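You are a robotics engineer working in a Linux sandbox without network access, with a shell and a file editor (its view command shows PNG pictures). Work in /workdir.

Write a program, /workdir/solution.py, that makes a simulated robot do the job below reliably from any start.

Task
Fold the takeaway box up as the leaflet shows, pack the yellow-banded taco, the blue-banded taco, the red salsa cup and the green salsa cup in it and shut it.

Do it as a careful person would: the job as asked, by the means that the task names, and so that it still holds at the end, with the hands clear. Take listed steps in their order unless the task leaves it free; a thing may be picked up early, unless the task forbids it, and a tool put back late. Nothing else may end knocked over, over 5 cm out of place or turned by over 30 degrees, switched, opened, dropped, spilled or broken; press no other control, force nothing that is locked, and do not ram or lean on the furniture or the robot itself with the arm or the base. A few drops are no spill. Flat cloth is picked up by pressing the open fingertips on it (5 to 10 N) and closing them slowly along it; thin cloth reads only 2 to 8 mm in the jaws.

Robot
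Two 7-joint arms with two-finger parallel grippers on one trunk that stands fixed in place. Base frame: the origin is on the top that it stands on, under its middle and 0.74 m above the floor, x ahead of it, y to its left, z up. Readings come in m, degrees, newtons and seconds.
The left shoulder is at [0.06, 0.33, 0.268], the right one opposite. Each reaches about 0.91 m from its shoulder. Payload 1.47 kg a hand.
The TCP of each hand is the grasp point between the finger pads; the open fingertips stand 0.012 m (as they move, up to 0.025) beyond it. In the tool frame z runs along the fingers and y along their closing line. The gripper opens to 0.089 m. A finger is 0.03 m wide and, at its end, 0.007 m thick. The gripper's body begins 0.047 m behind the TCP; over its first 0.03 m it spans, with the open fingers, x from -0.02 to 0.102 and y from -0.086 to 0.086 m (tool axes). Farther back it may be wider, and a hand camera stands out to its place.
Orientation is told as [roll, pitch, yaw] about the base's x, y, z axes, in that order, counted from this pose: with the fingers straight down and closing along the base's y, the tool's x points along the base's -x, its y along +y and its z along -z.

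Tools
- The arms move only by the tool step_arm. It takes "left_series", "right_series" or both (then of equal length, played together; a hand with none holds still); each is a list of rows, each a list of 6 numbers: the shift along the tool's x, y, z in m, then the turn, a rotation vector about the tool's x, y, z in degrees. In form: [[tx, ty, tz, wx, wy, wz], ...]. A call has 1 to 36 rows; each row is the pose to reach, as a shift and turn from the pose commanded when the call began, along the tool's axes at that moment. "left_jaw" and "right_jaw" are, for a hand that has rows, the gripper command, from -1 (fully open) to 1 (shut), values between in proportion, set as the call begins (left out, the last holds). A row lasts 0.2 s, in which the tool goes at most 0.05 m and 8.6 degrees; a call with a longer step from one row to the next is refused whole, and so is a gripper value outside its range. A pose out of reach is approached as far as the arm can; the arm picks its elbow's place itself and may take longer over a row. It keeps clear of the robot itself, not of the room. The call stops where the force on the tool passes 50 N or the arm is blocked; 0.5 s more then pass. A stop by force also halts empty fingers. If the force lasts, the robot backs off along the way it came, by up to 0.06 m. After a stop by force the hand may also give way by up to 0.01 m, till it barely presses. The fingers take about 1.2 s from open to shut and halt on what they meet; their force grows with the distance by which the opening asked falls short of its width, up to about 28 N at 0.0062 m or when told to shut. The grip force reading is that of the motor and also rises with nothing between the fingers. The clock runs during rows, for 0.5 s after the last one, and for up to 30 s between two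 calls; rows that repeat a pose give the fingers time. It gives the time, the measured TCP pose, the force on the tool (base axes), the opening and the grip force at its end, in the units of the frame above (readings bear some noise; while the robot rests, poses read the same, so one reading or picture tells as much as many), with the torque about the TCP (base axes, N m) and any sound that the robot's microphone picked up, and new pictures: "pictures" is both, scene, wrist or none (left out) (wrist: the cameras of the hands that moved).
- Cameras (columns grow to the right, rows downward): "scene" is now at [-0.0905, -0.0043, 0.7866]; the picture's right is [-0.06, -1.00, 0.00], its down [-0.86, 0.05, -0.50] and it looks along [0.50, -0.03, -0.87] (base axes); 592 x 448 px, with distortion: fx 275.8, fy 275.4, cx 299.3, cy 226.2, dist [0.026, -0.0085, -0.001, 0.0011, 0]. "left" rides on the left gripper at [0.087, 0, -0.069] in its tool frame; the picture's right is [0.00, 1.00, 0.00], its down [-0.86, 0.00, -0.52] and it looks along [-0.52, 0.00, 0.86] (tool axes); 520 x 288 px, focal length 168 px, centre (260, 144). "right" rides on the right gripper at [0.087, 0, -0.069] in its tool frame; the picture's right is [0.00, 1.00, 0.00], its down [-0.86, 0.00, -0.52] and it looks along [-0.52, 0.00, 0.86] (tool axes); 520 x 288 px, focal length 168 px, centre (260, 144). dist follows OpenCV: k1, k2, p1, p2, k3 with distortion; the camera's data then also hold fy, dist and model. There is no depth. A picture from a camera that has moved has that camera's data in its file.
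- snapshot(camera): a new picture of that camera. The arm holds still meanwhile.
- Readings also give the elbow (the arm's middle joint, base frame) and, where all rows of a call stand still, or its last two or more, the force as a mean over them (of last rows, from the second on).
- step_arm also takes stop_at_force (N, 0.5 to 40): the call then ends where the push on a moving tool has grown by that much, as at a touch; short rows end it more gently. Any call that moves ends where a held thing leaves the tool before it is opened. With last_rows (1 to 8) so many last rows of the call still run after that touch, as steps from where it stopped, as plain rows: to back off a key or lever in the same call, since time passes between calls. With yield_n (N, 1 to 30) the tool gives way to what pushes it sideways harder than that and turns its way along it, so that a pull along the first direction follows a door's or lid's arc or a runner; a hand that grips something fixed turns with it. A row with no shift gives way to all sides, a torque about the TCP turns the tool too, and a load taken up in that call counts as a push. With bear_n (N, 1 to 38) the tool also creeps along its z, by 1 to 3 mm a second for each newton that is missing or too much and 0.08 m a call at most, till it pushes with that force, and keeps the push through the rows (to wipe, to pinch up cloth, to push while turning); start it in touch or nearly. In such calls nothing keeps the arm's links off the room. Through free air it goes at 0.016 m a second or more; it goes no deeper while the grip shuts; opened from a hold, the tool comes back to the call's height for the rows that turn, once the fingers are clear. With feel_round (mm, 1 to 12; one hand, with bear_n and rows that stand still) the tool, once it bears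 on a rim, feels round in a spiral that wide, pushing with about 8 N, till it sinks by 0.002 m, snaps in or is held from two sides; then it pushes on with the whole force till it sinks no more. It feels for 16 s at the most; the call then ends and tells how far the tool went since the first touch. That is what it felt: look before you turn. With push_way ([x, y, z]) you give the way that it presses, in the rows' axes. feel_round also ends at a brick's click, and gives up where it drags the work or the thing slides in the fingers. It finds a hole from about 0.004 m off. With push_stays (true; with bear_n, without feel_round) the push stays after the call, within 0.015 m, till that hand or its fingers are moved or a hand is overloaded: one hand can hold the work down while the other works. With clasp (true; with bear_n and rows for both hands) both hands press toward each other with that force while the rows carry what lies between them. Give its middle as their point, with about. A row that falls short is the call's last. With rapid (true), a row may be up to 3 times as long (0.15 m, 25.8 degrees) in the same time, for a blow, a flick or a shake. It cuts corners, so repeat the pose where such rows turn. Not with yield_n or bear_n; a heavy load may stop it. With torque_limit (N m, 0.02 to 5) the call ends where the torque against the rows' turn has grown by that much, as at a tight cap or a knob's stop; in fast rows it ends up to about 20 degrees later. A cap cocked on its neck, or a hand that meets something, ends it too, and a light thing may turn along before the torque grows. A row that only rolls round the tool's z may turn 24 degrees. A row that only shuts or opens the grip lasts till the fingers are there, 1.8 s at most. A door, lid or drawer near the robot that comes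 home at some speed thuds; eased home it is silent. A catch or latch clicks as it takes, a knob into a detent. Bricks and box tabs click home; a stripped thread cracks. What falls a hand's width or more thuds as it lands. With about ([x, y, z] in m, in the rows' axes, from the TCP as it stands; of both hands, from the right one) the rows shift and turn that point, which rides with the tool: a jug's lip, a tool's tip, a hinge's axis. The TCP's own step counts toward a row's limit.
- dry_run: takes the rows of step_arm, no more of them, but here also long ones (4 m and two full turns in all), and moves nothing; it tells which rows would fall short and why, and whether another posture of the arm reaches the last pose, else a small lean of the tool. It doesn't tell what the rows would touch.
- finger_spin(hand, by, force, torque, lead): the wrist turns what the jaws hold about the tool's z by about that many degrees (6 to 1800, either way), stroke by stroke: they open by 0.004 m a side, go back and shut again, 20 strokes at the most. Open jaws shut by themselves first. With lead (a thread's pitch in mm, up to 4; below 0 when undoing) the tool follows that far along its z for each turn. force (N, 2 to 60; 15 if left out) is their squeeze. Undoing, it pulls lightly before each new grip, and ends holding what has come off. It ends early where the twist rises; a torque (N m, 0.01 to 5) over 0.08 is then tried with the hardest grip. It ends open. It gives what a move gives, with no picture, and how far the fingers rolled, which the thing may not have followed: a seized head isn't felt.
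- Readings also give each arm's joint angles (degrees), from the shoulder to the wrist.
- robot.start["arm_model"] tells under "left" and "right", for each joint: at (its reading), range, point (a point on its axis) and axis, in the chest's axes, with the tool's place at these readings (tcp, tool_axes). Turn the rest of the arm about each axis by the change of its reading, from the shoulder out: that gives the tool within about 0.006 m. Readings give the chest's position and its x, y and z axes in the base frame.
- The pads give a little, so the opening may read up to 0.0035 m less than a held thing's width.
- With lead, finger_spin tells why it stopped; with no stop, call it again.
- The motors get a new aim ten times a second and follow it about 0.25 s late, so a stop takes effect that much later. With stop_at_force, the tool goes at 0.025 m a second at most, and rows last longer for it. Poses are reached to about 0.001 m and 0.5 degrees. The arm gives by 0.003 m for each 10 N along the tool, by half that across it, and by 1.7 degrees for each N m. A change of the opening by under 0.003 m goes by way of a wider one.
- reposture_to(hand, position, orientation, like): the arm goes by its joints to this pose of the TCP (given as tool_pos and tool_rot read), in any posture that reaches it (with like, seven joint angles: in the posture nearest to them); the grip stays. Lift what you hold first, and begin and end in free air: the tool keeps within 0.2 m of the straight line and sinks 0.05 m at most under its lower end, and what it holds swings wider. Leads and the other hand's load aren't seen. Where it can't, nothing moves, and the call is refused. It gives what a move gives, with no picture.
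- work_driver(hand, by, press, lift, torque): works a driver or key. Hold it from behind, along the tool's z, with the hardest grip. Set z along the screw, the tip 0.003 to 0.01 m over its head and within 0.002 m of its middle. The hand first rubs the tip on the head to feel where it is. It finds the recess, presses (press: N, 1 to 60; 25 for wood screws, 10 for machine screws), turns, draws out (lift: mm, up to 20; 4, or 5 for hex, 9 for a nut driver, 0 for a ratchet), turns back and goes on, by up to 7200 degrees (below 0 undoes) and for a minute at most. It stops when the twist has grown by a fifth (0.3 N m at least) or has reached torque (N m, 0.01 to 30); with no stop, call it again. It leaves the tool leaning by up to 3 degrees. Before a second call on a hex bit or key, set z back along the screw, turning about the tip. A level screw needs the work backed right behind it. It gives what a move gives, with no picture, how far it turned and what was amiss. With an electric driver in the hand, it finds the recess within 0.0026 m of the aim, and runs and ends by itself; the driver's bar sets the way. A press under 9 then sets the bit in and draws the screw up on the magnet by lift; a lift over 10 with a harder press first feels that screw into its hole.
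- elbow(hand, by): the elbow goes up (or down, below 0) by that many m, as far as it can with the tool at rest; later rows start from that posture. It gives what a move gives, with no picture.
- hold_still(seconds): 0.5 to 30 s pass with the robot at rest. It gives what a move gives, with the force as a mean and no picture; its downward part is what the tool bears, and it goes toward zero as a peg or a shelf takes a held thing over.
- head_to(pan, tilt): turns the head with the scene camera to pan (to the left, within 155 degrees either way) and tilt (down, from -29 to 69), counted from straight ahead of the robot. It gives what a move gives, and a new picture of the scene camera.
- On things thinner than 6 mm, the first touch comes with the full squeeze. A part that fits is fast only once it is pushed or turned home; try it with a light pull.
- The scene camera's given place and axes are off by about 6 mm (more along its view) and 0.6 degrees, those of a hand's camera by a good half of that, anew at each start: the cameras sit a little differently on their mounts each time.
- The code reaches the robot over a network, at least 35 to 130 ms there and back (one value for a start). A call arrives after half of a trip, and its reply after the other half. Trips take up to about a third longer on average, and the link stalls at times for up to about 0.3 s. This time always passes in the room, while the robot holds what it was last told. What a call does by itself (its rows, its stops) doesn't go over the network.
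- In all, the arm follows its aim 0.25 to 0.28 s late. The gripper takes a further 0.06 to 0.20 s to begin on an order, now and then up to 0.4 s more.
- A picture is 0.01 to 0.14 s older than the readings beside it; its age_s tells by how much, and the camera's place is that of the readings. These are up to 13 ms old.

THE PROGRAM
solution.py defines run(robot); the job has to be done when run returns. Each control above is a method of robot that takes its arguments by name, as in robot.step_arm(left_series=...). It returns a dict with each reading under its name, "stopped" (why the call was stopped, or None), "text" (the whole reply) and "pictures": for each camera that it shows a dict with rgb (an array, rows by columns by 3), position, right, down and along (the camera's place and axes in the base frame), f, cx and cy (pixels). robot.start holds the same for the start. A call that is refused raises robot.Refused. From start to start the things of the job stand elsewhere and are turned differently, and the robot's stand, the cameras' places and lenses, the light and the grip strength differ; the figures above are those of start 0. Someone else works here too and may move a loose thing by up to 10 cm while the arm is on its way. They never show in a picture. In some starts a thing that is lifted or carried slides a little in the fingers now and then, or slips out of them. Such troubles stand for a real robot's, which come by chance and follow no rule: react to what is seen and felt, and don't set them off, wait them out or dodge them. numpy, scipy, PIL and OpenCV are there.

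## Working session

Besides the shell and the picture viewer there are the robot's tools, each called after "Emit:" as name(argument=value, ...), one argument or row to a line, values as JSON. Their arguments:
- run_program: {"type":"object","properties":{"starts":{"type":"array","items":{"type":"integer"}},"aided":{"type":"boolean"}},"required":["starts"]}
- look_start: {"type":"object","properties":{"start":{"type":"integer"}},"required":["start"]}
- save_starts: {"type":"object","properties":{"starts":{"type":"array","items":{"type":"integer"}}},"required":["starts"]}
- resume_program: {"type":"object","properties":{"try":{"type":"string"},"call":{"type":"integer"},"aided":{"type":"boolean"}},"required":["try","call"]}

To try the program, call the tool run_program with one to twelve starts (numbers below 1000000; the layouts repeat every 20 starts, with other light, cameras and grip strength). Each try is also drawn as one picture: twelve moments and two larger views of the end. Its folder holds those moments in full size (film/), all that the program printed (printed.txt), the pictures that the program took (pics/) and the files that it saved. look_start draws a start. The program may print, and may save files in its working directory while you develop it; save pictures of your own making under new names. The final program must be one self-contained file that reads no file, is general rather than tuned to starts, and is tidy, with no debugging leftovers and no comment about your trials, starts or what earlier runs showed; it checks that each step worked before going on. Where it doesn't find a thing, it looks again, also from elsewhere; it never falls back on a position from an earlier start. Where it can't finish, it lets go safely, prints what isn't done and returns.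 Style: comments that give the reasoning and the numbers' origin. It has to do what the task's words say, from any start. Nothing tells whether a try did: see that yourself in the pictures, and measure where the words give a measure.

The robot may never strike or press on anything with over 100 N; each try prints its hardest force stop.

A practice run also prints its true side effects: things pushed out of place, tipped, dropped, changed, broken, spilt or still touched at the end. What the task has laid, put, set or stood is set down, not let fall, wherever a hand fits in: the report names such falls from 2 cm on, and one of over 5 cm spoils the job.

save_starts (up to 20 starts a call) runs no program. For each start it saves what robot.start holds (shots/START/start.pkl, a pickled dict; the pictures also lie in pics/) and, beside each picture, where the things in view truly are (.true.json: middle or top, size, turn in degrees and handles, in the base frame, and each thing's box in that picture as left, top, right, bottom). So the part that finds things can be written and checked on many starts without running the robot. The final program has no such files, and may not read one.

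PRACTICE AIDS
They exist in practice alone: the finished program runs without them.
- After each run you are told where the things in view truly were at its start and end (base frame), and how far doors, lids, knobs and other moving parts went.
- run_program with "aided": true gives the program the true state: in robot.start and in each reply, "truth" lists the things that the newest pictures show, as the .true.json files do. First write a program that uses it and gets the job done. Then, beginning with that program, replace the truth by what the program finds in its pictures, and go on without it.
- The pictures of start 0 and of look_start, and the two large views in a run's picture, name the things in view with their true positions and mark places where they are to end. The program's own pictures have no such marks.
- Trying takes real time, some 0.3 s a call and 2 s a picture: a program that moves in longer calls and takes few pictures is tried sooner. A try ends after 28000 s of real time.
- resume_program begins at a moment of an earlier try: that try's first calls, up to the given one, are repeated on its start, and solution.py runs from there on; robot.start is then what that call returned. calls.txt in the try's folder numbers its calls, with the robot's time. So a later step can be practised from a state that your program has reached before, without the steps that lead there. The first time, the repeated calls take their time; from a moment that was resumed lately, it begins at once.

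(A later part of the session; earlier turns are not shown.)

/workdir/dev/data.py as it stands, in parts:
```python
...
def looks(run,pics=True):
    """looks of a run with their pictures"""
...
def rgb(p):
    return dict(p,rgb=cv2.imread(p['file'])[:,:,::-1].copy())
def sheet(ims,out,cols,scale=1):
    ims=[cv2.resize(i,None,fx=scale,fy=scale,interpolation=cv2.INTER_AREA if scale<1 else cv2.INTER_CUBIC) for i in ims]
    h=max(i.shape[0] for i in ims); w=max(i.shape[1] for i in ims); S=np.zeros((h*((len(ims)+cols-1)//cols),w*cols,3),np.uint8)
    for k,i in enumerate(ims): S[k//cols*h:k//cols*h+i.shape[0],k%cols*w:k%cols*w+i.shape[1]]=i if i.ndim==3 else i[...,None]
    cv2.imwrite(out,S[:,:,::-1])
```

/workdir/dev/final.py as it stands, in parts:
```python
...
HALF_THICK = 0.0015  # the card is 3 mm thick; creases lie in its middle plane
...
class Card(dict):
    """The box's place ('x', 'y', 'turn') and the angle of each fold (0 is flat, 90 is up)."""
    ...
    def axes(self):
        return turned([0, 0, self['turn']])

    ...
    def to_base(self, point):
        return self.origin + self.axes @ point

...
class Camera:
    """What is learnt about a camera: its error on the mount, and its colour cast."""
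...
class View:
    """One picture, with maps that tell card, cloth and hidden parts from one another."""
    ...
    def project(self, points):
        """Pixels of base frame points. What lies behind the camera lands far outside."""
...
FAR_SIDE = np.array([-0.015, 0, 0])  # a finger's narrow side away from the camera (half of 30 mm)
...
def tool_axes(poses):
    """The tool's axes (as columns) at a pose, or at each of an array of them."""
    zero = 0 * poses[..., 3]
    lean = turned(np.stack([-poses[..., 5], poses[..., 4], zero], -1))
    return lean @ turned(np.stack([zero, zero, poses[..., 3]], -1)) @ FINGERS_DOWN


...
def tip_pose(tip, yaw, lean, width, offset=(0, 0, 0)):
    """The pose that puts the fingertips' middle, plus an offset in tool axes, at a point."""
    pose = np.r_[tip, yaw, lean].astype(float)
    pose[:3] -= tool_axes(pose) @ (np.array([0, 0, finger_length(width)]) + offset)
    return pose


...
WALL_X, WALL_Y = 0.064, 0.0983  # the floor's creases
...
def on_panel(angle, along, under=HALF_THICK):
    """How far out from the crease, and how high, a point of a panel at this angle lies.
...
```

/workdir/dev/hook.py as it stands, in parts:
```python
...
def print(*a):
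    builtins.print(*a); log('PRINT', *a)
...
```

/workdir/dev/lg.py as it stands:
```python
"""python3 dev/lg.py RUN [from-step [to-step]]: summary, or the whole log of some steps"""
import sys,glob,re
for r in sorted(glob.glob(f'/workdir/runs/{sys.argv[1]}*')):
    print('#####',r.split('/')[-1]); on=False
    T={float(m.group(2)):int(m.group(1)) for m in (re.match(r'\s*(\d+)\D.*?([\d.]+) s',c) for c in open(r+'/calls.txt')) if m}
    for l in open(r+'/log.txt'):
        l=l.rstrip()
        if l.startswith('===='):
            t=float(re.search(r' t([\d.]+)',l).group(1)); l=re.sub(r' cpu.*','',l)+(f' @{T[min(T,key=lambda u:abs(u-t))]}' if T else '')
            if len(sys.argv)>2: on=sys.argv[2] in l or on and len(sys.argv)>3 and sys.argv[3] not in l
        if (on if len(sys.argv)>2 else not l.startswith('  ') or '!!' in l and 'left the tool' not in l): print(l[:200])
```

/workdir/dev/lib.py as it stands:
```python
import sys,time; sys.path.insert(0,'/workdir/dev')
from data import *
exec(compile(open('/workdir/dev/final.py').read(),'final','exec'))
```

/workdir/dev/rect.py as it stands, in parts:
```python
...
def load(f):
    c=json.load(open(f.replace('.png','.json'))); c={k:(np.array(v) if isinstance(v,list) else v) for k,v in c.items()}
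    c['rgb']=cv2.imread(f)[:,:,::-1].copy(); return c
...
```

```bash
cd /workdir; python3 - <<'E'
import json,glob
for s in range(20):
    f=sorted(glob.glob(f'shots/{s}/**/*scene*.true.json',recursive=True))
    T=json.load(open(f[0]))
    T=T if isinstance(T,list) else T.get('things',T)
    o=[]
    for t in T:
        n=t['name']
        if n=='takeaway box' or 'taco' in n or 'cup' in n: o.append(f"{n[:3]}({t['centre'][0]:.3f},{t['centre'][1]:.3f},{t.get('yaw',0):.0f})")
        elif not n.startswith('takeaway'): o.append(n+str([round(x,2) for x in t.get('centre',t.get('top',[]))]))
    print(s,' '.join(o)[:330])
E
```

```text
0 tak(0.277,0.038,80) yel(0.093,-0.197,5) blu(0.212,-0.279,111) red(0.233,0.344,48) gre(0.306,0.318,-81)
1 tak(0.256,0.061,109) yel(0.146,-0.191,112) blu(0.301,-0.331,68) gre(0.336,0.418,117)
2 tak(0.255,-0.086,79) yel(0.343,-0.319,-39) blu(0.219,-0.377,-79) red(0.098,0.193,-146) gre(0.190,0.233,37)
3 tak(0.226,0.087,87) yel(0.222,-0.231,-47) blu(0.277,-0.345,19) red(0.364,0.384,-133)
4 tak(0.273,0.063,92) yel(0.268,-0.254,-49) blu(0.151,-0.193,-50) red(0.314,0.408,-126)
5 tak(0.250,0.051,86) yel(0.077,-0.144,110) blu(0.208,-0.247,-72) red(0.276,0.365,160) gre(0.314,0.476,38)
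6 tak(0.182,-0.067,120) yel(0.230,-0.381,-167) blu(0.112,-0.494,-22) red(0.284,0.193,54) gre(0.200,0.218,139)
7 tak(0.276,0.055,64) yel(0.079,-0.192,58) blu(0.269,-0.307,-139) red(0.346,0.324,79) gre(0.202,0.375,-73)
8 tak(0.259,0.098,115) yel(0.043,-0.164,147) blu(0.303,-0.311,-159) red(0.329,0.368,52)
9 tak(0.252,0.030,53) yel(0.269,-0.341,116) blu(0.076,-0.187,151) red(0.239,0.415,137) gre(0.327,0.348,154)
10 tak(0.244,0.046,65) yel(0.276,-0.335,-30) blu(0.053,-0.225,156) red(0.191,0.285,161) gre(0.244,0.399,-3)
11 tak(0.169,-0.104,73) yel(0.245,-0.364,169) blu(0.057,-0.479,-73) red(0.130,0.202,-150) gre(0.203,0.212,7)
12 tak(0.235,0.066,106) yel(0.319,-0.336,-53) blu(0.158,-0.267,101) red(0.341,0.288,-14) gre(0.270,0.352,97)
13 tak(0.248,0.020,87) yel(0.280,-0.264,170) blu(0.095,-0.182,42) red(0.234,0.329,-84) gre(0.302,0.304,-5)
14 tak(0.243,0.103,77) yel(0.276,-0.258,-8) blu(0.108,-0.184,-12) red(0.276,0.387,95) gre(0.381,0.282,-160)
15 tak(0.200,-0.049,82) yel(0.205,-0.375,-159) blu(0.168,-0.497,57) red(0.025,0.221,-139) gre(0.247,0.258,175)
16 tak(0.250,0.114,85) yel(0.079,-0.167,-168) blu(0.235,-0.320,-82) red(0.338,0.374,-73)
17 tak(0.251,0.046,106) yel(0.274,-0.207,-153) blu(0.325,-0.338,-36) red(0.304,0.354,84) gre(0.215,0.402,51)
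18 tak(0.251,0.105,89) yel(0.309,-0.213,-87) blu(0.225,-0.248,106) red(0.261,0.390,-143) gre(0.165,0.451,-120)
19 tak(0.209,-0.059,123) yel(0.221,-0.340,117) blu(0.318,-0.328,-92) red(0.244,0.240,18) gre(0.213,0.369,-107)
```

```bash
cd /workdir; python3 dev/lg.py 082_start10 'left wing' | head -30; grep -l MOVED runs/*/log.txt; python3 dev/lg.py 082_start11 'left ears' | head -50
```

```text
##### 082_start10
==== fold the left wing in t916.0 @449
  take_flap:1T t921 R[-89,-54,256] e[0,1,0] F[0,0,0] w39.5 g0
MOVED t920.7 at[0.353,0.002,-4] err[9.8,0.6,-3.7] fit0.91 front=90 back=84 LO=90 LR=89 LI=91 LFE=90 LBE=90 RO=90 RR=89/81 RI=91 RFE=90 RBE=90
PRINT While trying to fold the left wing in: the box has been moved.
  stand_by:3T t926 R[67,-143,169] e[1,0,0] F[0,0,0] w39.5 g0
  stand_by:6J t928 R[70,-146,179] e[0,0,-1] F[0,0,0] w88.4 g0
REVIEW t928.5 at[0.344,0.001,0] err[1.5,0.4,0.0] fit0.94 front=90 back=84 LO=90 LR=89 LI=91 LFE=90 LBE=90 RO=90 RR=89/81 RI=91/98 RFE=90 RBE=90
  joints [23,-5,-7,129,20,68,52] [65,-5,-48,127,17,68,54]
FOOD yelIN[-5,-59,17]y-1t0 bluIN[-3,-20,17]y-1t0 redIN[-30,43,18]y-20t0 greIN[20,42,18]y-2t0
  take_flap:1T t934 R[-90,-55,255] e[1,0,0] F[0,0,0] w40.5 g0
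  pinch:2F t938 R[-86,-16,197] e[-1,-1,-1] F[0,0,-1] w40.5 g0
  pinch:3J t941 R[-86,-16,197] e[-1,-1,-1] F[0,0,0] w2.7 g25
  fold_wing:15T t944 L[-110,140,206] e[0,0,-1] F[0,0,0] w0.1 g22
  fold_wing:16 t950 L[-62,65,141] e[-1,1,1] F[2,0,0] w0.1 g22
  fold_wing:19 t963 L[-25,136,177] e[2,0,1] F[1,0,0] w0.1 g22
  leave_flap:1J t966 R[-86,-17,198] e[-1,-2,0] F[0,0,0] w39.9 g0
  leave_flap:2 t966 R[-92,-55,255] e[0,0,0] F[0,0,0] w39.9 g0
  stand_by:3T t969 L[57,146,169] e[0,-1,0] F[0,0,0] w0.1 g22
  stand_by:6J t972 L[60,149,180] e[0,-1,0] F[0,0,0] w88.7 g0
  stand_by:3T t976 R[56,-146,171] e[0,1,2] F[0,0,0] w39.9 g0
  stand_by:6J t978 R[59,-149,182] e[0,1,2] F[0,0,0] w88.8 g0
REVIEW t978.4 at[0.340,0.001,-0] err[0.4,0.7,0.1] fit0.95 front=89 back=85 LO=90 LR=89 LI=91 LFE=90 LBE=90 LW=95 RO=90 RR=89/81 RI=91/98 RFE=90 RBE=90
  joints [17,-5,-1,129,21,68,51] [67,-8,-48,129,15,67,57]
FOOD yelIN[-3,-59,17]y-1t0 bluIN[-2,-20,17]y-1t0 redIN[-29,42,18]y-20t0 greIN[21,41,18]y-2t0
runs/082_start10/log.txt
##### 082_start11
==== fold the left ears in t391.4 @174
  hold_floor:1T t398 R[9,-48,104] e[0,-1,0] F[0,0,0] w0.3 g23
  hold_floor:3F t402 R[-12,-49,32] e[-1,-2,-2] F[0,0,-1] w0.3 g22
  hold_down:8F t404 R[-12,-48,11] e[-1,-2,-1] F[0,1,-1] w0.3 g23
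  hold_down:9 t406 R[-12,-48,7] e[1,1,6] F[-2,-1,14] w0.3 g22
  hold_down:20 t407 R[-12,-48,6] e[2,1,8] F[-4,-3,20] w0.3 g22
  hold_down:20 t408 R[-12,-48,6] e[3,2,9] F[-2,0,20] w0.3 g22
  fold_ear:20T t414 L[-115,189,53] e[1,1,1] F[0,0,0] w0.0 g23 R[-12,-48,6] e[3,2,9] F[-1,0,20] w0.3 g22
   !! step_arm ["left hand out of reach, approached as far as the arm can: row 1 (row 1: the arm would meet the robot's body; short by 0.037 m and 0.0 degrees)"]
  fold_ear:21 t414 L[-115,189,53] e[0,0,0] F[-1,0,1] w0.0 g23 R[-12,-48,6] e[3,2,9] F[-2,0,19] w0.3 g22
PRINT While trying to fold the left ears in: the left hand cannot reach its place.
  back_out:10 t416 L[-102,223,113] e[-1,0,0] F[0,0,0] w0.0 g22 R[-12,-48,6] e[3,2,9] F[-2,0,20] w0.3 g22
  back_out:10 t418 R[4,-65,74] e[0,0,1] F[0,1,-1] w0.3 g22
  stand_by:3T t421 L[60,145,169] e[0,0,0] F[0,0,0] w0.0 g23
  stand_by:6J t425 L[63,149,180] e[0,0,0] F[0,0,0] w88.3 g0
  stand_by:3T t427 R[53,-149,168] e[0,-1,0] F[0,0,0] w0.3 g22
  stand_by:6J t430 R[56,-152,180] e[0,-1,0] F[0,0,0] w88.7 g0
REVIEW t429.6 at[0.332,-0.001,1] err[0.0,0.2,-0.4] fit0.93 front=94 back=87 LR=55/51 LFE=-35 LBE=-12 RR=53 RFE=-34 RBE=-13
  joints [-16,-9,32,131,25,70,48] [45,-8,-27,132,17,67,55]
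  hold_floor:1T t438 R[9,-48,104] e[0,-1,0] F[0,0,0] w0.0 g23
  hold_floor:3F t442 R[-11,-47,33] e[0,0,-1] F[0,0,-1] w0.0 g22
  hold_down:8F t444 R[-10,-47,11] e[1,0,0] F[1,1,0] w0.0 g23
  hold_down:9 t445 R[-11,-48,6] e[2,1,6] F[-3,-2,14] w0.0 g22
  hold_down:20 t446 R[-11,-48,6] e[3,2,8] F[-3,-1,19] w0.0 g22
  hold_down:20 t448 R[-11,-48,6] e[4,2,9] F[-1,-2,20] w0.0 g22
  fold_ear:20T t454 L[-117,188,52] e[-1,0,-1] F[0,0,0] w0.2 g18 R[-11,-48,6] e[4,2,9] F[-1,-2,20] w0.0 g22
  fold_ear:21 t455 L[-120,167,23] e[1,1,0] F[1,0,0] w0.2 g18 R[-11,-48,6] e[4,2,9] F[-1,-1,20] w0.0 g22
  fold_ear:23 t460 L[-32,73,27] e[0,0,1] F[0,0,0] w0.2 g18 R[-11,-48,6] e[4,2,9] F[-1,-2,20] w0.0 g22
  fold_ear:25 t469 L[-11,141,86] e[2,1,0] F[1,0,0] w0.2 g18 R[-11,-48,6] e[4,2,9] F[0,-1,20] w0.0 g22
  fold_ear:17T t471 L[130,131,77] e[0,-1,0] F[0,0,0] w0.2 g18 R[-11,-48,6] e[4,2,9] F[0,-1,20] w0.0 g22
  fold_ear:18 t472 L[130,132,29] e[-1,0,0] F[0,-1,0] w0.2 g18 R[-11,-48,6] e[4,2,9] F[-1,-2,20] w0.0 g22
  fold_ear:23 t476 L[44,78,28] e[-1,0,-1] F[-1,1,0] w0.2 g18 R[-11,-48,6] e[4,2,9] F[-1,-2,20] w0.0 g22
  fold_ear:25 t484 L[13,142,88] e[1,1,0] F[0,0,0] w0.2 g18 R[-11,-48,6] e[4,2,9] F[-1,-2,19] w0.0 g22
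  lift_off:3 t485 R[-11,-47,10] e[0,1,0] F[-1,0,1] w0.0 g23
  lift_off:4 t487 R[10,-47,113] e[1,0,0] F[-1,-1,0] w0.0 g23
  stand_by:3T t491 L[60,146,168] e[0,1,-1] F[0,0,0] w0.2 g18
  stand_by:6J t493 L[64,149,180] e[0,0,0] F[0,0,0] w89.3 g0
  stand_by:3T t496 R[53,-148,167] e[0,0,-2] F[0,0,0] w0.0 g23
  stand_by:6J t498 R[56,-151,178] e[0,0,-2] F[0,0,0] w88.8 g0
REVIEW t498.4 at[0.332,-0.001,1] err[0.3,0.1,-0.6] fit0.95 front=80 back=79 LR=55/50 LFE=91 LBE=89/83 RR=54/50 RFE=-34 RBE=-13
  joints [106,-51,-76,131,-29,72,95] [43,-8,-26,132,18,66,55]
```

```bash
cd /workdir; cat > /tmp/w.py <<'E'
import sys; sys.path.insert(0,'/workdir/dev')
from lib import *
class J:
    def pose(self, tip, yaw, lean_x=0, lean_y=0, width=0.0, offset=(0, 0, 0)):
        return tip_pose(self.card.to_base(np.array(tip, float)), yaw + self.card['turn'], self.card.axes[:2, :2] @ [lean_x, lean_y], width, offset)
job=J()
def at(angle, along=0.037, z=0.031, lx=12, s=1):
    out, inward = on_panel(angle, along, 0.006) - [0, HALF_THICK]
    return job.pose([inward - WALL_X, (0.095 + out) * s, z], np.interp(angle, [70, 130], [270, 215]) * s, np.interp(angle, [25, 70, 130], [lx, 28, 24]), np.interp(angle, [35, 80, 120], [30, 10, 0]) * s, offset=FAR_SIDE)
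for x,y in ((.328,0),(.328,.04),(.328,.08),(.328,-.04),(.378,0),(.378,.05)):
  job.card=Card({'x':x,'y':y})
  for lx in (12,20):
    b=-44
    P=[at(b+15,.095,.06,lx),at(b+5,.08,lx=lx),at(b+10,.045,lx=lx),at(b+25,lx=lx),at(20,lx=lx),at(60,lx=lx),at(100,lx=lx)]
    print(x,y,lx,[round(float(np.linalg.norm(p[:3]-.25*tool_axes(p)[:,2]-[.06,.33,.268])),3) for p in P])
E
python3 /tmp/w.py; for r in runs/07[3-9]* runs/08*; do echo -n "$r: "; grep -E 'GRASP' $r/log.txt | awk '{printf "%s ",$2}'; echo; done; grep -h 'out of reach' runs/07[3-9]*/log.txt runs/08*/log.txt | cut -c1-200 | sort | uniq -c | sort -rn | head -20
```

```text
0.328 0 12 [0.207, 0.205, 0.234, 0.246, 0.269, 0.361, 0.418]
0.328 0 20 [0.241, 0.24, 0.268, 0.281, 0.304, 0.368, 0.418]
0.328 0.04 12 [0.21, 0.203, 0.228, 0.241, 0.265, 0.351, 0.401]
0.328 0.04 20 [0.243, 0.239, 0.263, 0.276, 0.3, 0.358, 0.401]
0.328 0.08 12 [0.22, 0.21, 0.23, 0.242, 0.267, 0.345, 0.386]
0.328 0.08 20 [0.252, 0.244, 0.264, 0.277, 0.301, 0.352, 0.386]
0.328 -0.04 12 [0.212, 0.214, 0.246, 0.258, 0.28, 0.375, 0.439]
0.328 -0.04 20 [0.246, 0.248, 0.279, 0.291, 0.314, 0.382, 0.439]
0.378 0 12 [0.257, 0.254, 0.283, 0.295, 0.319, 0.409, 0.463]
0.378 0 20 [0.291, 0.29, 0.317, 0.33, 0.354, 0.416, 0.463]
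0.378 0.05 12 [0.261, 0.254, 0.278, 0.29, 0.315, 0.398, 0.443]
0.378 0.05 20 [0.294, 0.289, 0.313, 0.325, 0.35, 0.406, 0.443]
runs/073_start0: 
runs/073_start10: 
runs/073_start11: 
runs/073_start12: 
runs/073_start14: 
runs/073_start19: 
runs/073_start2: 
runs/073_start5: 
runs/073_start6: 
runs/073_start7: 
runs/073_start8: 
runs/073_start9: 
runs/074_start9: 
runs/075_start9: 
runs/076_start7: yellow-banded blue-banded 
runs/076_start9: yellow-banded blue-banded 
runs/077_start17: yellow-banded blue-banded 
runs/077_start7: yellow-banded blue-banded 
runs/077_start9: yellow-banded blue-banded 
runs/078_start0: 
runs/078_start3: 
runs/079_start19: 
runs/081_start19: 
runs/082_start1: yel blu red gre 
runs/082_start10: yel blu blu red gre 
runs/082_start11: yel blu blu red gre 
runs/082_start12: yel blu blu red gre 
runs/082_start14: yel blu red gre 
runs/082_start15: yel yel blu red gre 
runs/082_start16: yel blu blu red gre 
runs/082_start3: yel blu blu red gre 
runs/082_start4: yel blu red gre 
runs/082_start5: yel yel blu blu red gre 
runs/082_start6: 
runs/082_start9: yel blu red gre 
      8 PRINT While trying to pack the blue-banded taco: the blue-banded taco is out of reach.
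      1    !! step_arm ['right hand out of reach, approached as far as the arm can: row 23 (row 23: the arm would meet the other arm; short by 0.004 m and 0.0 degrees)']
      1    !! step_arm ['left hand out of reach, approached as far as the arm can: row 16 (row 16: the arm would meet the other arm; short by 0.006 m and 1.0 degrees)']
      1    !! step_arm ['left hand out of reach, approached as far as the arm can: row 1 (row 1: the arm would meet the other arm; short by 0.031 m and 0.0 degrees)']
      1    !! step_arm ["right hand out of reach, approached as far as the arm can: row 5 (row 5: the arm would meet the robot's body; short by 0.013 m and 0.0 degrees)"]
      1    !! step_arm ["right hand out of reach, approached as far as the arm can: row 4 (row 4: the arm would meet the robot's body; short by 0.01 m and 0.0 degrees)"]
      1    !! step_arm ["right hand out of reach, approached as far as the arm can: row 4 (row 4: the arm would meet the robot's body; short by 0.005 m and 0.0 degrees)"]
      1    !! step_arm ["right hand out of reach, approached as far as the arm can: row 3 (row 3: the arm would meet the robot's body; short by 0.01 m and 0.0 degrees)"]
      1    !! step_arm ["left hand out of reach, approached as far as the arm can: row 1 (row 1: the arm would meet the robot's body; short by 0.037 m and 0.0 degrees)"]grep: runs/074_start9/log.txt: No such file or directory
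grep: runs/075_start9/log.txt: No such file or directory
```

```bash
cd /workdir; for r in runs/073* runs/082*; do echo -n "$r: "; grep -A12 -E '==== fold the (left|right) ears' $r/log.txt | grep -E 'fold_ear:2[01]|!!' | cut -c1-60 | tr '\n' ' ' | cut -c1-230; grep -B3 -E '==== fold the left ears' $r/log.txt | grep -E 'REVIEW' | cut -c1-40; done; python3 - <<'E'
import sys; sys.path.insert(0,'/workdir/dev')
from data import *
for l in looks('082_start10',False):
    if 900<l['t']<935: print(l['kind'],l['t'],{k:round(l['card'][k],3) for k in ('x','back','lid','tuck')},[(t['name'],t['now']) for t in l['truth'] if t['name'].endswith(('back wall','lid','flap'))])
E
```

```text
runs/073_start0:   fold_ear:20T t407 L[-118,190,54] e[-1,2,2] F[1,1,1] w0.0 g   fold_ear:21 t408 L[-121,167,26] e[0,2,2] F[1,0,1] w0.0 g22   fold_ear:20T t470 R[-119,-185,52] e[-1,2,0] F[-1,0,0] w0.1   fold_ear:21 t471 R[-121,-165,26] e[0,1,2] F[0
REVIEW t385.3 at[0.383,-0.001,1] err[1.0
runs/073_start10:   fold_ear:20T t393 L[-118,190,52] e[-1,2,0] F[0,0,0] w0.0 g   fold_ear:21 t394 L[-122,168,23] e[-2,2,-1] F[0,0,0] w0.0 g   fold_ear:20T t455 R[-119,-187,53] e[-1,0,0] F[0,-1,0] w0.0   fold_ear:21 t456 R[-119,-166,25] e[3,-1,1] F[
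REVIEW t368.7 at[0.386,-0.001,-1] err[1.
runs/073_start11:   fold_ear:20T t499 L[-121,185,52] e[0,0,0] F[0,0,0] w0.3 g2   fold_ear:21 t500 L[-122,164,24] e[2,1,0] F[1,1,0] w0.3 g20   fold_ear:20T t562 R[-121,-185,52] e[0,-1,0] F[0,-1,0] w0.1   fold_ear:21 t563 R[-122,-164,23] e[2,-1,-1] F
REVIEW t473.3 at[0.330,0.002,1] err[0.3,
runs/073_start12:   fold_ear:20T t401 L[-113,192,51] e[2,3,-2] F[-1,0,0] w0.0    fold_ear:21 t402 L[-118,168,20] e[1,1,-3] F[0,-1,0] w0.0 g   fold_ear:20T t464 R[-114,-189,52] e[1,0,-1] F[0,0,0] w0.1    fold_ear:21 t465 R[-118,-167,23] e[2,0,-1] F[
REVIEW t376.6 at[0.381,0.001,-0] err[-0.
runs/073_start14: runs/073_start19:   fold_ear:20T t407 L[-115,189,53] e[1,1,0] F[0,-1,0] w0.0 g   fold_ear:21 t407 L[-120,166,24] e[-1,0,0] F[-1,0,0] w0.0 g 
REVIEW t383.8 at[0.386,0.002,2] err[1.6,
runs/073_start2:   fold_ear:20T t480 R[-115,-188,52] e[0,1,-1] F[-2,1,0] w0.0   fold_ear:21 t481 R[-120,-167,23] e[-1,0,-1] F[-1,0,0] w0.0 
REVIEW t371.6 at[0.386,-0.002,1] err[-0.
runs/073_start5:   fold_ear:20T t475 R[-116,-187,54] e[0,2,1] F[0,0,0] w0.0 g   fold_ear:21 t476 R[-119,-166,24] e[0,1,0] F[0,0,0] w0.0 g2 
REVIEW t364.6 at[0.384,0.023,0] err[-0.6
runs/073_start6:   fold_ear:20T t401 L[-115,187,52] e[1,-1,-1] F[-1,1,0] w0.2   fold_ear:21 t402 L[-118,166,25] e[1,-1,1] F[0,0,0] w0.2 g1   fold_ear:20T t464 R[-117,-186,53] e[0,1,1] F[0,0,1] w0.0 g   fold_ear:21 t466 R[-121,-165,22] e[0,0,-2] F[
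REVIEW t376.8 at[0.331,-0.080,-0] err[-0
runs/073_start7:   fold_ear:20T t412 L[-116,189,53] e[0,0,0] F[0,1,0] w0.2 g1   fold_ear:21 t412 L[-122,163,23] e[-2,-3,-1] F[0,-1,0] w0.2   fold_ear:20T t476 R[-115,-188,52] e[2,0,0] F[0,0,0] w0.4 g   fold_ear:21 t477 R[-119,-166,23] e[1,0,0] F[0
REVIEW t388.9 at[0.380,-0.002,0] err[0.3
runs/073_start8:   fold_ear:20T t396 L[-116,189,51] e[0,1,-1] F[0,1,0] w0.0 g   fold_ear:21 t397 L[-120,166,23] e[0,0,0] F[0,-1,0] w0.0 g1   fold_ear:20T t458 R[-116,-187,53] e[0,1,1] F[0,0,1] w0.0 g   fold_ear:21 t459 R[-119,-164,23] e[0,2,-1] F[
REVIEW t371.1 at[0.381,0.003,1] err[-0.3
runs/073_start9:   fold_ear:20T t453 R[-113,-189,53] e[1,0,0] F[0,0,0] w0.0 g   fold_ear:21 t454 R[-117,-168,24] e[2,0,0] F[-1,1,1] w0.0 g 
REVIEW t348.4 at[0.386,0.001,2] err[0.9,
runs/082_start1:   fold_ear:20T t476 R[-118,-188,51] e[0,-1,-2] F[0,0,-1] w0.   fold_ear:21 t477 R[-120,-166,24] e[1,-1,0] F[-1,0,0] w0.0  
REVIEW t368.3 at[0.387,0.018,0] err[0.5,
runs/082_start10:   fold_ear:20T t470 R[-120,-186,50] e[-1,0,-2] F[0,0,-1] w0.   fold_ear:21 t471 R[-123,-163,22] e[0,1,-2] F[0,0,-1] w0.2  
REVIEW t361.3 at[0.386,-0.000,-0] err[1.
runs/082_start11:   fold_ear:20T t414 L[-115,189,53] e[1,1,1] F[0,0,0] w0.0 g2    !! step_arm ["left hand out of reach, approached as far a   fold_ear:21 t414 L[-115,189,53] e[0,0,0] F[-1,0,1] w0.0 g2   fold_ear:20T t516 R[-118,-187,51] e[-1,0,-1] 
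REVIEW t391.4 at[0.332,-0.001,1] err[-0.
runs/082_start12:   fold_ear:20T t392 L[-115,185,53] e[0,-3,0] F[-1,0,0] w0.3    fold_ear:21 t393 L[-120,165,25] e[-1,-3,1] F[0,0,1] w0.3 g   fold_ear:20T t456 R[-115,-191,53] e[-1,-1,1] F[-1,0,-1] w0   fold_ear:21 t457 R[-119,-169,23] e[-1,-1,-1] 
REVIEW t369.9 at[0.380,0.002,1] err[-0.8
runs/082_start14:   fold_ear:20T t389 L[-118,186,53] e[-1,-1,0] F[0,1,-1] w0.0   fold_ear:21 t390 L[-120,165,24] e[0,-1,0] F[0,-1,0] w0.0 g   fold_ear:20T t453 R[-118,-187,52] e[0,0,0] F[1,-1,0] w0.0    fold_ear:21 t454 R[-121,-165,24] e[0,0,0] F[0
REVIEW t366.5 at[0.380,0.007,0] err[0.0,
runs/082_start15:   fold_ear:20T t408 L[-117,188,52] e[0,1,0] F[1,0,0] w0.0 g1   fold_ear:21 t409 L[-121,167,23] e[0,1,0] F[0,2,0] w0.0 g16   fold_ear:20T t468 R[-118,-188,54] e[0,-1,1] F[-1,0,0] w0.0   fold_ear:21 t470 R[-121,-166,25] e[0,0,2] F[0
REVIEW t384.3 at[0.333,-0.009,0] err[0.2
runs/082_start16:   fold_ear:20T t463 R[-114,-188,52] e[1,1,0] F[0,0,0] w0.0 g   fold_ear:21 t464 R[-117,-167,23] e[2,0,-1] F[1,0,-1] w0.0  
REVIEW t358.1 at[0.390,-0.001,0] err[0.6
runs/082_start3:   fold_ear:20T t398 L[-116,189,53] e[-1,0,0] F[0,0,0] w0.1 g   fold_ear:21 t399 L[-120,166,24] e[0,-1,1] F[1,1,0] w0.1 g2   fold_ear:20T t462 R[-117,-188,53] e[-1,0,0] F[0,-1,0] w0.1   fold_ear:21 t463 R[-120,-167,23] e[0,-1,0] F[
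REVIEW t373.6 at[0.376,0.001,-0] err[-1.
runs/082_start4:   fold_ear:20T t465 R[-118,-189,52] e[0,-2,0] F[0,0,0] w0.0    fold_ear:21 t466 R[-120,-168,22] e[1,-2,-2] F[-1,0,-1] w0. 
REVIEW t358.7 at[0.387,0.010,1] err[0.4,
runs/082_start5:   fold_ear:20T t386 L[-118,187,54] e[-1,0,1] F[0,1,0] w0.0 g   fold_ear:21 t387 L[-121,165,25] e[0,-1,2] F[0,0,0] w0.0 g1 
REVIEW t364.3 at[0.384,0.010,-1] err[-0.
runs/082_start6: runs/082_start9:   fold_ear:20T t456 R[-117,-187,52] e[2,-1,0] F[-1,0,0] w0.0   fold_ear:21 t457 R[-121,-166,23] e[0,-2,0] F[0,0,0] w0.0 g 
REVIEW t349.6 at[0.384,-0.004,-0] err[1.
_sight:1 910.8 {'x': np.float64(0.345), 'back': np.float64(84.445), 'lid': np.float64(2.008), 'tuck': np.float64(1.52)} [('takeaway box lid', 0.3), ('takeaway box tuck flap', 0.0), ('takeaway box back wall', 86.0)]
review:6 916.0 {'x': np.float64(0.345), 'back': np.float64(84.445), 'lid': np.float64(2.008), 'tuck': np.float64(1.52)} [('takeaway box tuck flap', 0.0), ('takeaway box lid', 0.3)]
box_moved:3 920.7 {'x': np.float64(0.345), 'back': np.float64(84.296), 'lid': 0, 'tuck': 0} [('takeaway box tuck flap', 0.0), ('takeaway box lid', 0.3), ('takeaway box back wall', 86.0)]
review:6 928.5 {'x': np.float64(0.353), 'back': np.float64(84.296), 'lid': 0, 'tuck': 0} [('takeaway box tuck flap', 0.0), ('takeaway box lid', 0.3)]
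box_moved:3 934.0 {'x': np.float64(0.344), 'back': np.float64(83.785), 'lid': 0, 'tuck': 0} [('takeaway box tuck flap', 0.0), ('takeaway box lid', 0.3), ('takeaway box back wall', 86.0)]
```

```bash
cd /workdir; python3 dev/lg.py 082_start5 'green' | cut -c1-260 | head -40; python3 dev/lg.py 082_start5 'blue' | cut -c1-220| head -24; python3 dev/lg.py 082_start16 'blue' | cut -c1-220| head -22; ls runs/082_start5 runs/082_start5/film; tail -5 runs/082_start5/printed.txt
```

```text
##### 082_start5
==== pack the green salsa cup t913.6 @440
  stand_by:3T t916 R[63,-229,179] e[-2,0,-1] F[0,0,0] w89.0 g0
  go_over:22 t920 L[-36,469,110] e[0,0,0] F[0,0,0] w68.7 g0
GRASP gre [0.316,0.473,0.0] [0.0,12.0,0.0,0.0]
SIGHT gre [0.0,-1.0,-0.0]
  close_in:25 t922 L[-38,471,56] e[-1,0,1] F[0,0,-1] w68.7 g0
SIGHT gre [1.0,-1.0,-0.0]
  close_in:22 t923 L[-36,471,55] e[-1,-1,1] F[-1,1,-1] w68.7 g0
  close_in:23F t925 L[-34,470,20] e[1,-2,0] F[0,1,0] w68.7 g0
  pick_up:10J t927 L[-35,470,15] e[1,-2,0] F[0,0,0] w45.1 g16
  pick_up:13 t929 L[-35,471,34] e[1,0,-1] F[0,0,0] w45.1 g16
   !! step_arm ['stopped in row 13 (left hand): the held thing left the tool; the commanded pose is now the measured one']
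  put_in:10T t934 L[-20,157,38] e[0,0,0] F[1,0,5] w39.9 g0
  pack:23 t935 L[-20,157,98] e[0,0,0] F[0,1,0] w39.9 g0
PRINT While trying to pack the green salsa cup: the left hand was stopped: stopped in row 13 (left hand): the held thing left the tool; the commanded pose is now the measured one.
  stand_by:3T t938 L[55,149,169] e[1,1,0] F[0,0,0] w39.9 g0
  stand_by:6J t942 L[57,151,180] e[0,0,0] F[0,0,0] w88.7 g0
  stand_by:3T t943 R[61,-147,180] e[-2,1,0] F[0,0,0] w89.0 g0
REVIEW t944.2 at[0.340,0.003,-1] err[0.1,0.0,-0.3] fit0.97 front=89 back=84 LO=90 LR=89 LI=91 LFE=90 LBE=90 RO=90 RR=89/85 RI=91/95 RFE=90 RBE=90
  joints [21,-6,-5,130,20,68,52] [76,-11,-57,130,12,66,60]
FOOD yelIN[-1,-58,17]y0t0 bluIN[-3,-19,17]y0t0 redIN[-26,42,18]y-22t0 gre?
  stand_by:3T t948 R[63,-229,181] e[-1,0,1] F[0,0,0] w89.0 g0
  stand_by:3T t951 L[10,437,257] e[1,-1,-1] F[0,0,1] w88.7 g0
  stand_by:3T t955 L[55,229,179] e[0,-2,-1] F[0,0,1] w88.7 g0
  stand_by:3T t958 R[27,-443,260] e[-1,-1,2] F[0,0,0] w89.0 g0
  stand_by:3T t961 R[65,-229,180] e[0,0,0] F[1,0,0] w89.0 g0
  stand_by:3T t964 L[-25,157,257] e[0,1,-1] F[0,0,0] w88.7 g0
  stand_by:3T t968 L[56,231,181] e[1,0,1] F[0,0,0] w88.7 g0
  stand_by:3T t971 R[-19,-164,257] e[0,-1,-1] F[0,0,0] w89.0 g0
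  stand_by:3T t974 R[64,-228,180] e[0,0,0] F[0,0,0] w89.0 g0
  stand_by:3T t977 L[92,298,258] e[0,-1,0] F[0,0,0] w88.7 g0
  stand_by:3T t981 L[54,232,180] e[-1,1,0] F[0,0,0] w88.7 g0
  stand_by:3T t984 R[106,-300,257] e[1,1,-1] F[0,0,0] w89.0 g0
PRINT Stopped, as the green salsa cup cannot be found. Not done: pack the green salsa cup; fold the left wing in; fold the right wing in; crease the flap and the lid; shut the lid; bring the box back 
END cpu91 real985
##### 082_start5
==== pack the blue-banded taco t778.5 @356
  stand_by:3T t782 L[58,230,180] e[-1,0,0] F[0,0,0] w88.9 g0
  go_over:22 t789 R[-132,-252,107] e[0,-1,0] F[0,0,0] w62.9 g0
GRASP blu [0.208,-0.249,-63.0] [117.0,28.0,-8.0,0.0]
SIGHT blu [0.0,2.0,0.0]
  close_in:25 t791 R[-131,-248,52] e[0,-1,0] F[0,0,0] w62.9 g0
SIGHT blu [-0.0,1.0,-1.0]
  close_in:22 t792 R[-132,-247,52] e[0,-1,0] F[0,0,0] w62.9 g0
  close_in:23F t794 R[-133,-247,16] e[0,-1,0] F[0,-1,0] w62.9 g0
  pick_up:10J t797 R[-133,-249,13] e[0,-1,0] F[0,0,1] w39.1 g6
  pick_up:13 t798 R[-132,-249,32] e[0,-1,-1] F[0,0,-1] w37.9 g5
   !! step_arm ['stopped in row 14 (right hand): the held thing left the tool; the commanded pose is now the measured one']
  put_in:10T t803 R[-60,-215,46] e[0,0,0] F[-1,0,1] w36.4 g0
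  pack:23 t804 R[-59,-217,105] e[1,-2,-1] F[0,0,1] w36.4 g0
PRINT While trying to pack the blue-banded taco: the right hand was stopped: stopped in row 14 (right hand): the held thing left the tool; the commanded pose is now the measured one.
  stand_by:3T t806 L[59,150,181] e[-1,0,1] F[0,0,0] w88.9 g0
  stand_by:3T t810 R[57,-147,169] e[0,-1,0] F[0,0,0] w36.4 g0
  stand_by:6J t814 R[61,-150,180] e[0,0,0] F[0,0,0] w89.0 g0
REVIEW t813.6 at[0.341,0.002,-0] err[0.1,-0.0,-0.3] fit0.98 front=90 back=84 LO=90 LR=89 LI=91 LFE=90 LBE=90 RO=90 RR=89/85 RI=91/95 RFE=90 RBE=90
  joints [17,-6,-1,130,20,68,52] [69,-9,-50,130,14,66,58]
FOOD yelIN[-2,-40,17]y0t0 blu[-3,3]y-9 red[1,-1] gre[2,-3]
  stand_by:3T t817 L[58,230,179] e[-1,0,-1] F[0,0,0] w88.9 g0
  go_over:22 t822 R[-105,-266,101] e[2,0,-1] F[0,0,0] w62.9 g0
##### 082_start16
==== pack the blue-banded taco t738.9 @346
  stand_by:3T t742 L[60,229,180] e[0,-1,0] F[0,1,0] w88.9 g0
  go_over:22 t744 R[-109,-321,108] e[0,0,1] F[-1,-1,0] w63.0 g0
GRASP blu [0.236,-0.32,94.0] [274.0,28.0,8.0,0.0]
SIGHT blu [-0.0,3.0,1.0]
  close_in:25 t746 R[-110,-320,52] e[0,0,1] F[0,0,0] w63.0 g0
SIGHT blu [-0.0,3.0,1.0]
  close_in:22 t747 R[-110,-319,51] e[0,0,1] F[0,0,1] w62.4 g0
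  close_in:23F t749 R[-109,-319,17] e[0,0,1] F[0,1,1] w62.9 g0
  pick_up:10J t752 R[-110,-318,14] e[0,0,1] F[0,0,0] w39.0 g7
  pick_up:13 t753 R[-111,-319,33] e[-1,-1,0] F[0,0,-1] w38.3 g5
   !! step_arm ['stopped in row 16 (right hand): the held thing left the tool; the commanded pose is now the measured one']
  put_in:10T t759 R[-20,-160,33] e[0,0,0] F[0,0,0] w36.2 g0
  pack:23 t760 R[-18,-159,93] e[2,0,1] F[-1,0,0] w36.2 g0
PRINT While trying to pack the blue-banded taco: the right hand was stopped: stopped in row 16 (right hand): the held thing left the tool; the commanded pose is now the measured one.
  stand_by:3T t762 L[58,151,180] e[-2,1,0] F[0,0,0] w88.9 g0
  stand_by:3T t765 R[57,-147,169] e[0,0,0] F[0,0,0] w36.2 g0
  stand_by:6J t768 R[60,-150,180] e[0,0,0] F[0,0,0] w89.0 g0
REVIEW t768.5 at[0.345,0.001,-0] err[1.5,-0.2,-0.1] fit0.95 front=90 back=84 LO=90 LR=89 LI=91 LFE=90 LBE=90 RO=90 RR=89/85 RI=91 RFE=90 RBE=90
  joints [11,-5,6,129,21,68,51] [44,-5,-27,129,18,68,54]
FOOD yelIN[-1,-40,17]y0t0 blu[0,1]y0 red[1,-1] gre[1,-2]
runs/082_start5:
calls.txt
film
film.png
log.txt
looks.pkl
pics
printed.txt
solution.py
state.pkl

runs/082_start5/film:
00_0s.png
01_69s.png
02_150s.png
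03_267s.png
04_437s.png
05_525s.png
06_618s.png
07_761s.png
08_875s.png
09_952s.png
10_971s.png
11_984s.png
While trying to pack the blue-banded taco: the right hand was stopped: stopped in row 14 (right hand): the held thing left the tool; the commanded pose is now the measured one.
While trying to pack the green salsa cup: the left hand was stopped: stopped in row 13 (left hand): the held thing left the tool; the commanded pose is now the measured one.
Stopped, as the green salsa cup cannot be found. Not done: pack the green salsa cup; fold the left wing in; fold the right wing in; crease the flap and the lid; shut the lid; bring the box back from the table's edge.
```

```bash
cd /workdir; cat > /tmp/c.py <<'E'
import sys; sys.path.insert(0,'/workdir/dev')
from lib import *
L=[l for l in looks('082_start5') if l['t']>919]
ims=[]
for l in L:
    t=[t for t in l['truth'] if t['name'].startswith('green')]
    if t: print(l['t'],{k:v for k,v in t[0].items() if k not in('name','box')})
    c=np.array([.311,.189,.02]) if l['t']>930 else np.array([.316,.473,.02])
    for n,p in l['pics'].items():
        cam=Camera(0,0); cam.error,cam.cast=l['cams'][n]; v=View(cam,rgb(p)); px=v.project(c)
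        if (px>0).all() and (px<v.size).all():
            r=max(12,int(.05*v.focal[0]/np.linalg.norm(c-v.place)))
            im=cv2.getRectSubPix(v.picture['rgb'],(2*r,2*r),tuple(map(float,px))); im=cv2.resize(im,(240,240),interpolation=cv2.INTER_CUBIC)
            cv2.putText(im,f"{l['t']:.0f}{n[0]} {2*r}",(2,14),0,.5,(255,255,0),1); ims.append(im)
sheet(ims,'/tmp/o.png',6)
E
python3 /tmp/c.py
```

```text
919.9 {'centre': [0.314, 0.476, 0.015], 'size': [0.046, 0.044, 0.03], 'yaw': 38.0, 'tilt': 0, 'foot_top_z': [0.0, 0.03]}
921.7 {'centre': [0.314, 0.476, 0.015], 'size': [0.046, 0.044, 0.03], 'yaw': 38.0, 'tilt': 0, 'foot_top_z': [0.0, 0.03]}
944.2 {'centre': [0.311, 0.189, 0.02], 'size': [0.046, 0.044, 0.03], 'yaw': -89.0, 'tilt': 77, 'foot_top_z': [-0.015, 0.054]}
951.4 {'centre': [0.311, 0.189, 0.02], 'size': [0.046, 0.044, 0.03], 'yaw': -89.0, 'tilt': 77, 'foot_top_z': [-0.015, 0.054]}
957.9 {'centre': [0.311, 0.189, 0.02], 'size': [0.046, 0.044, 0.03], 'yaw': -89.0, 'tilt': 77, 'foot_top_z': [-0.015, 0.054]}
964.3 {'centre': [0.311, 0.189, 0.02], 'size': [0.046, 0.044, 0.03], 'yaw': -89.0, 'tilt': 77, 'foot_top_z': [-0.015, 0.054]}
970.8 {'centre': [0.311, 0.189, 0.02], 'size': [0.046, 0.044, 0.03], 'yaw': -89.0, 'tilt': 77, 'foot_top_z': [-0.015, 0.054]}
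977.2 {'centre': [0.311, 0.189, 0.02], 'size': [0.046, 0.044, 0.03], 'yaw': -89.0, 'tilt': 77, 'foot_top_z': [-0.015, 0.054]}
983.7 {'centre': [0.311, 0.189, 0.02], 'size': [0.046, 0.044, 0.03], 'yaw': -89.0, 'tilt': 77, 'foot_top_z': [-0.015, 0.054]}
```

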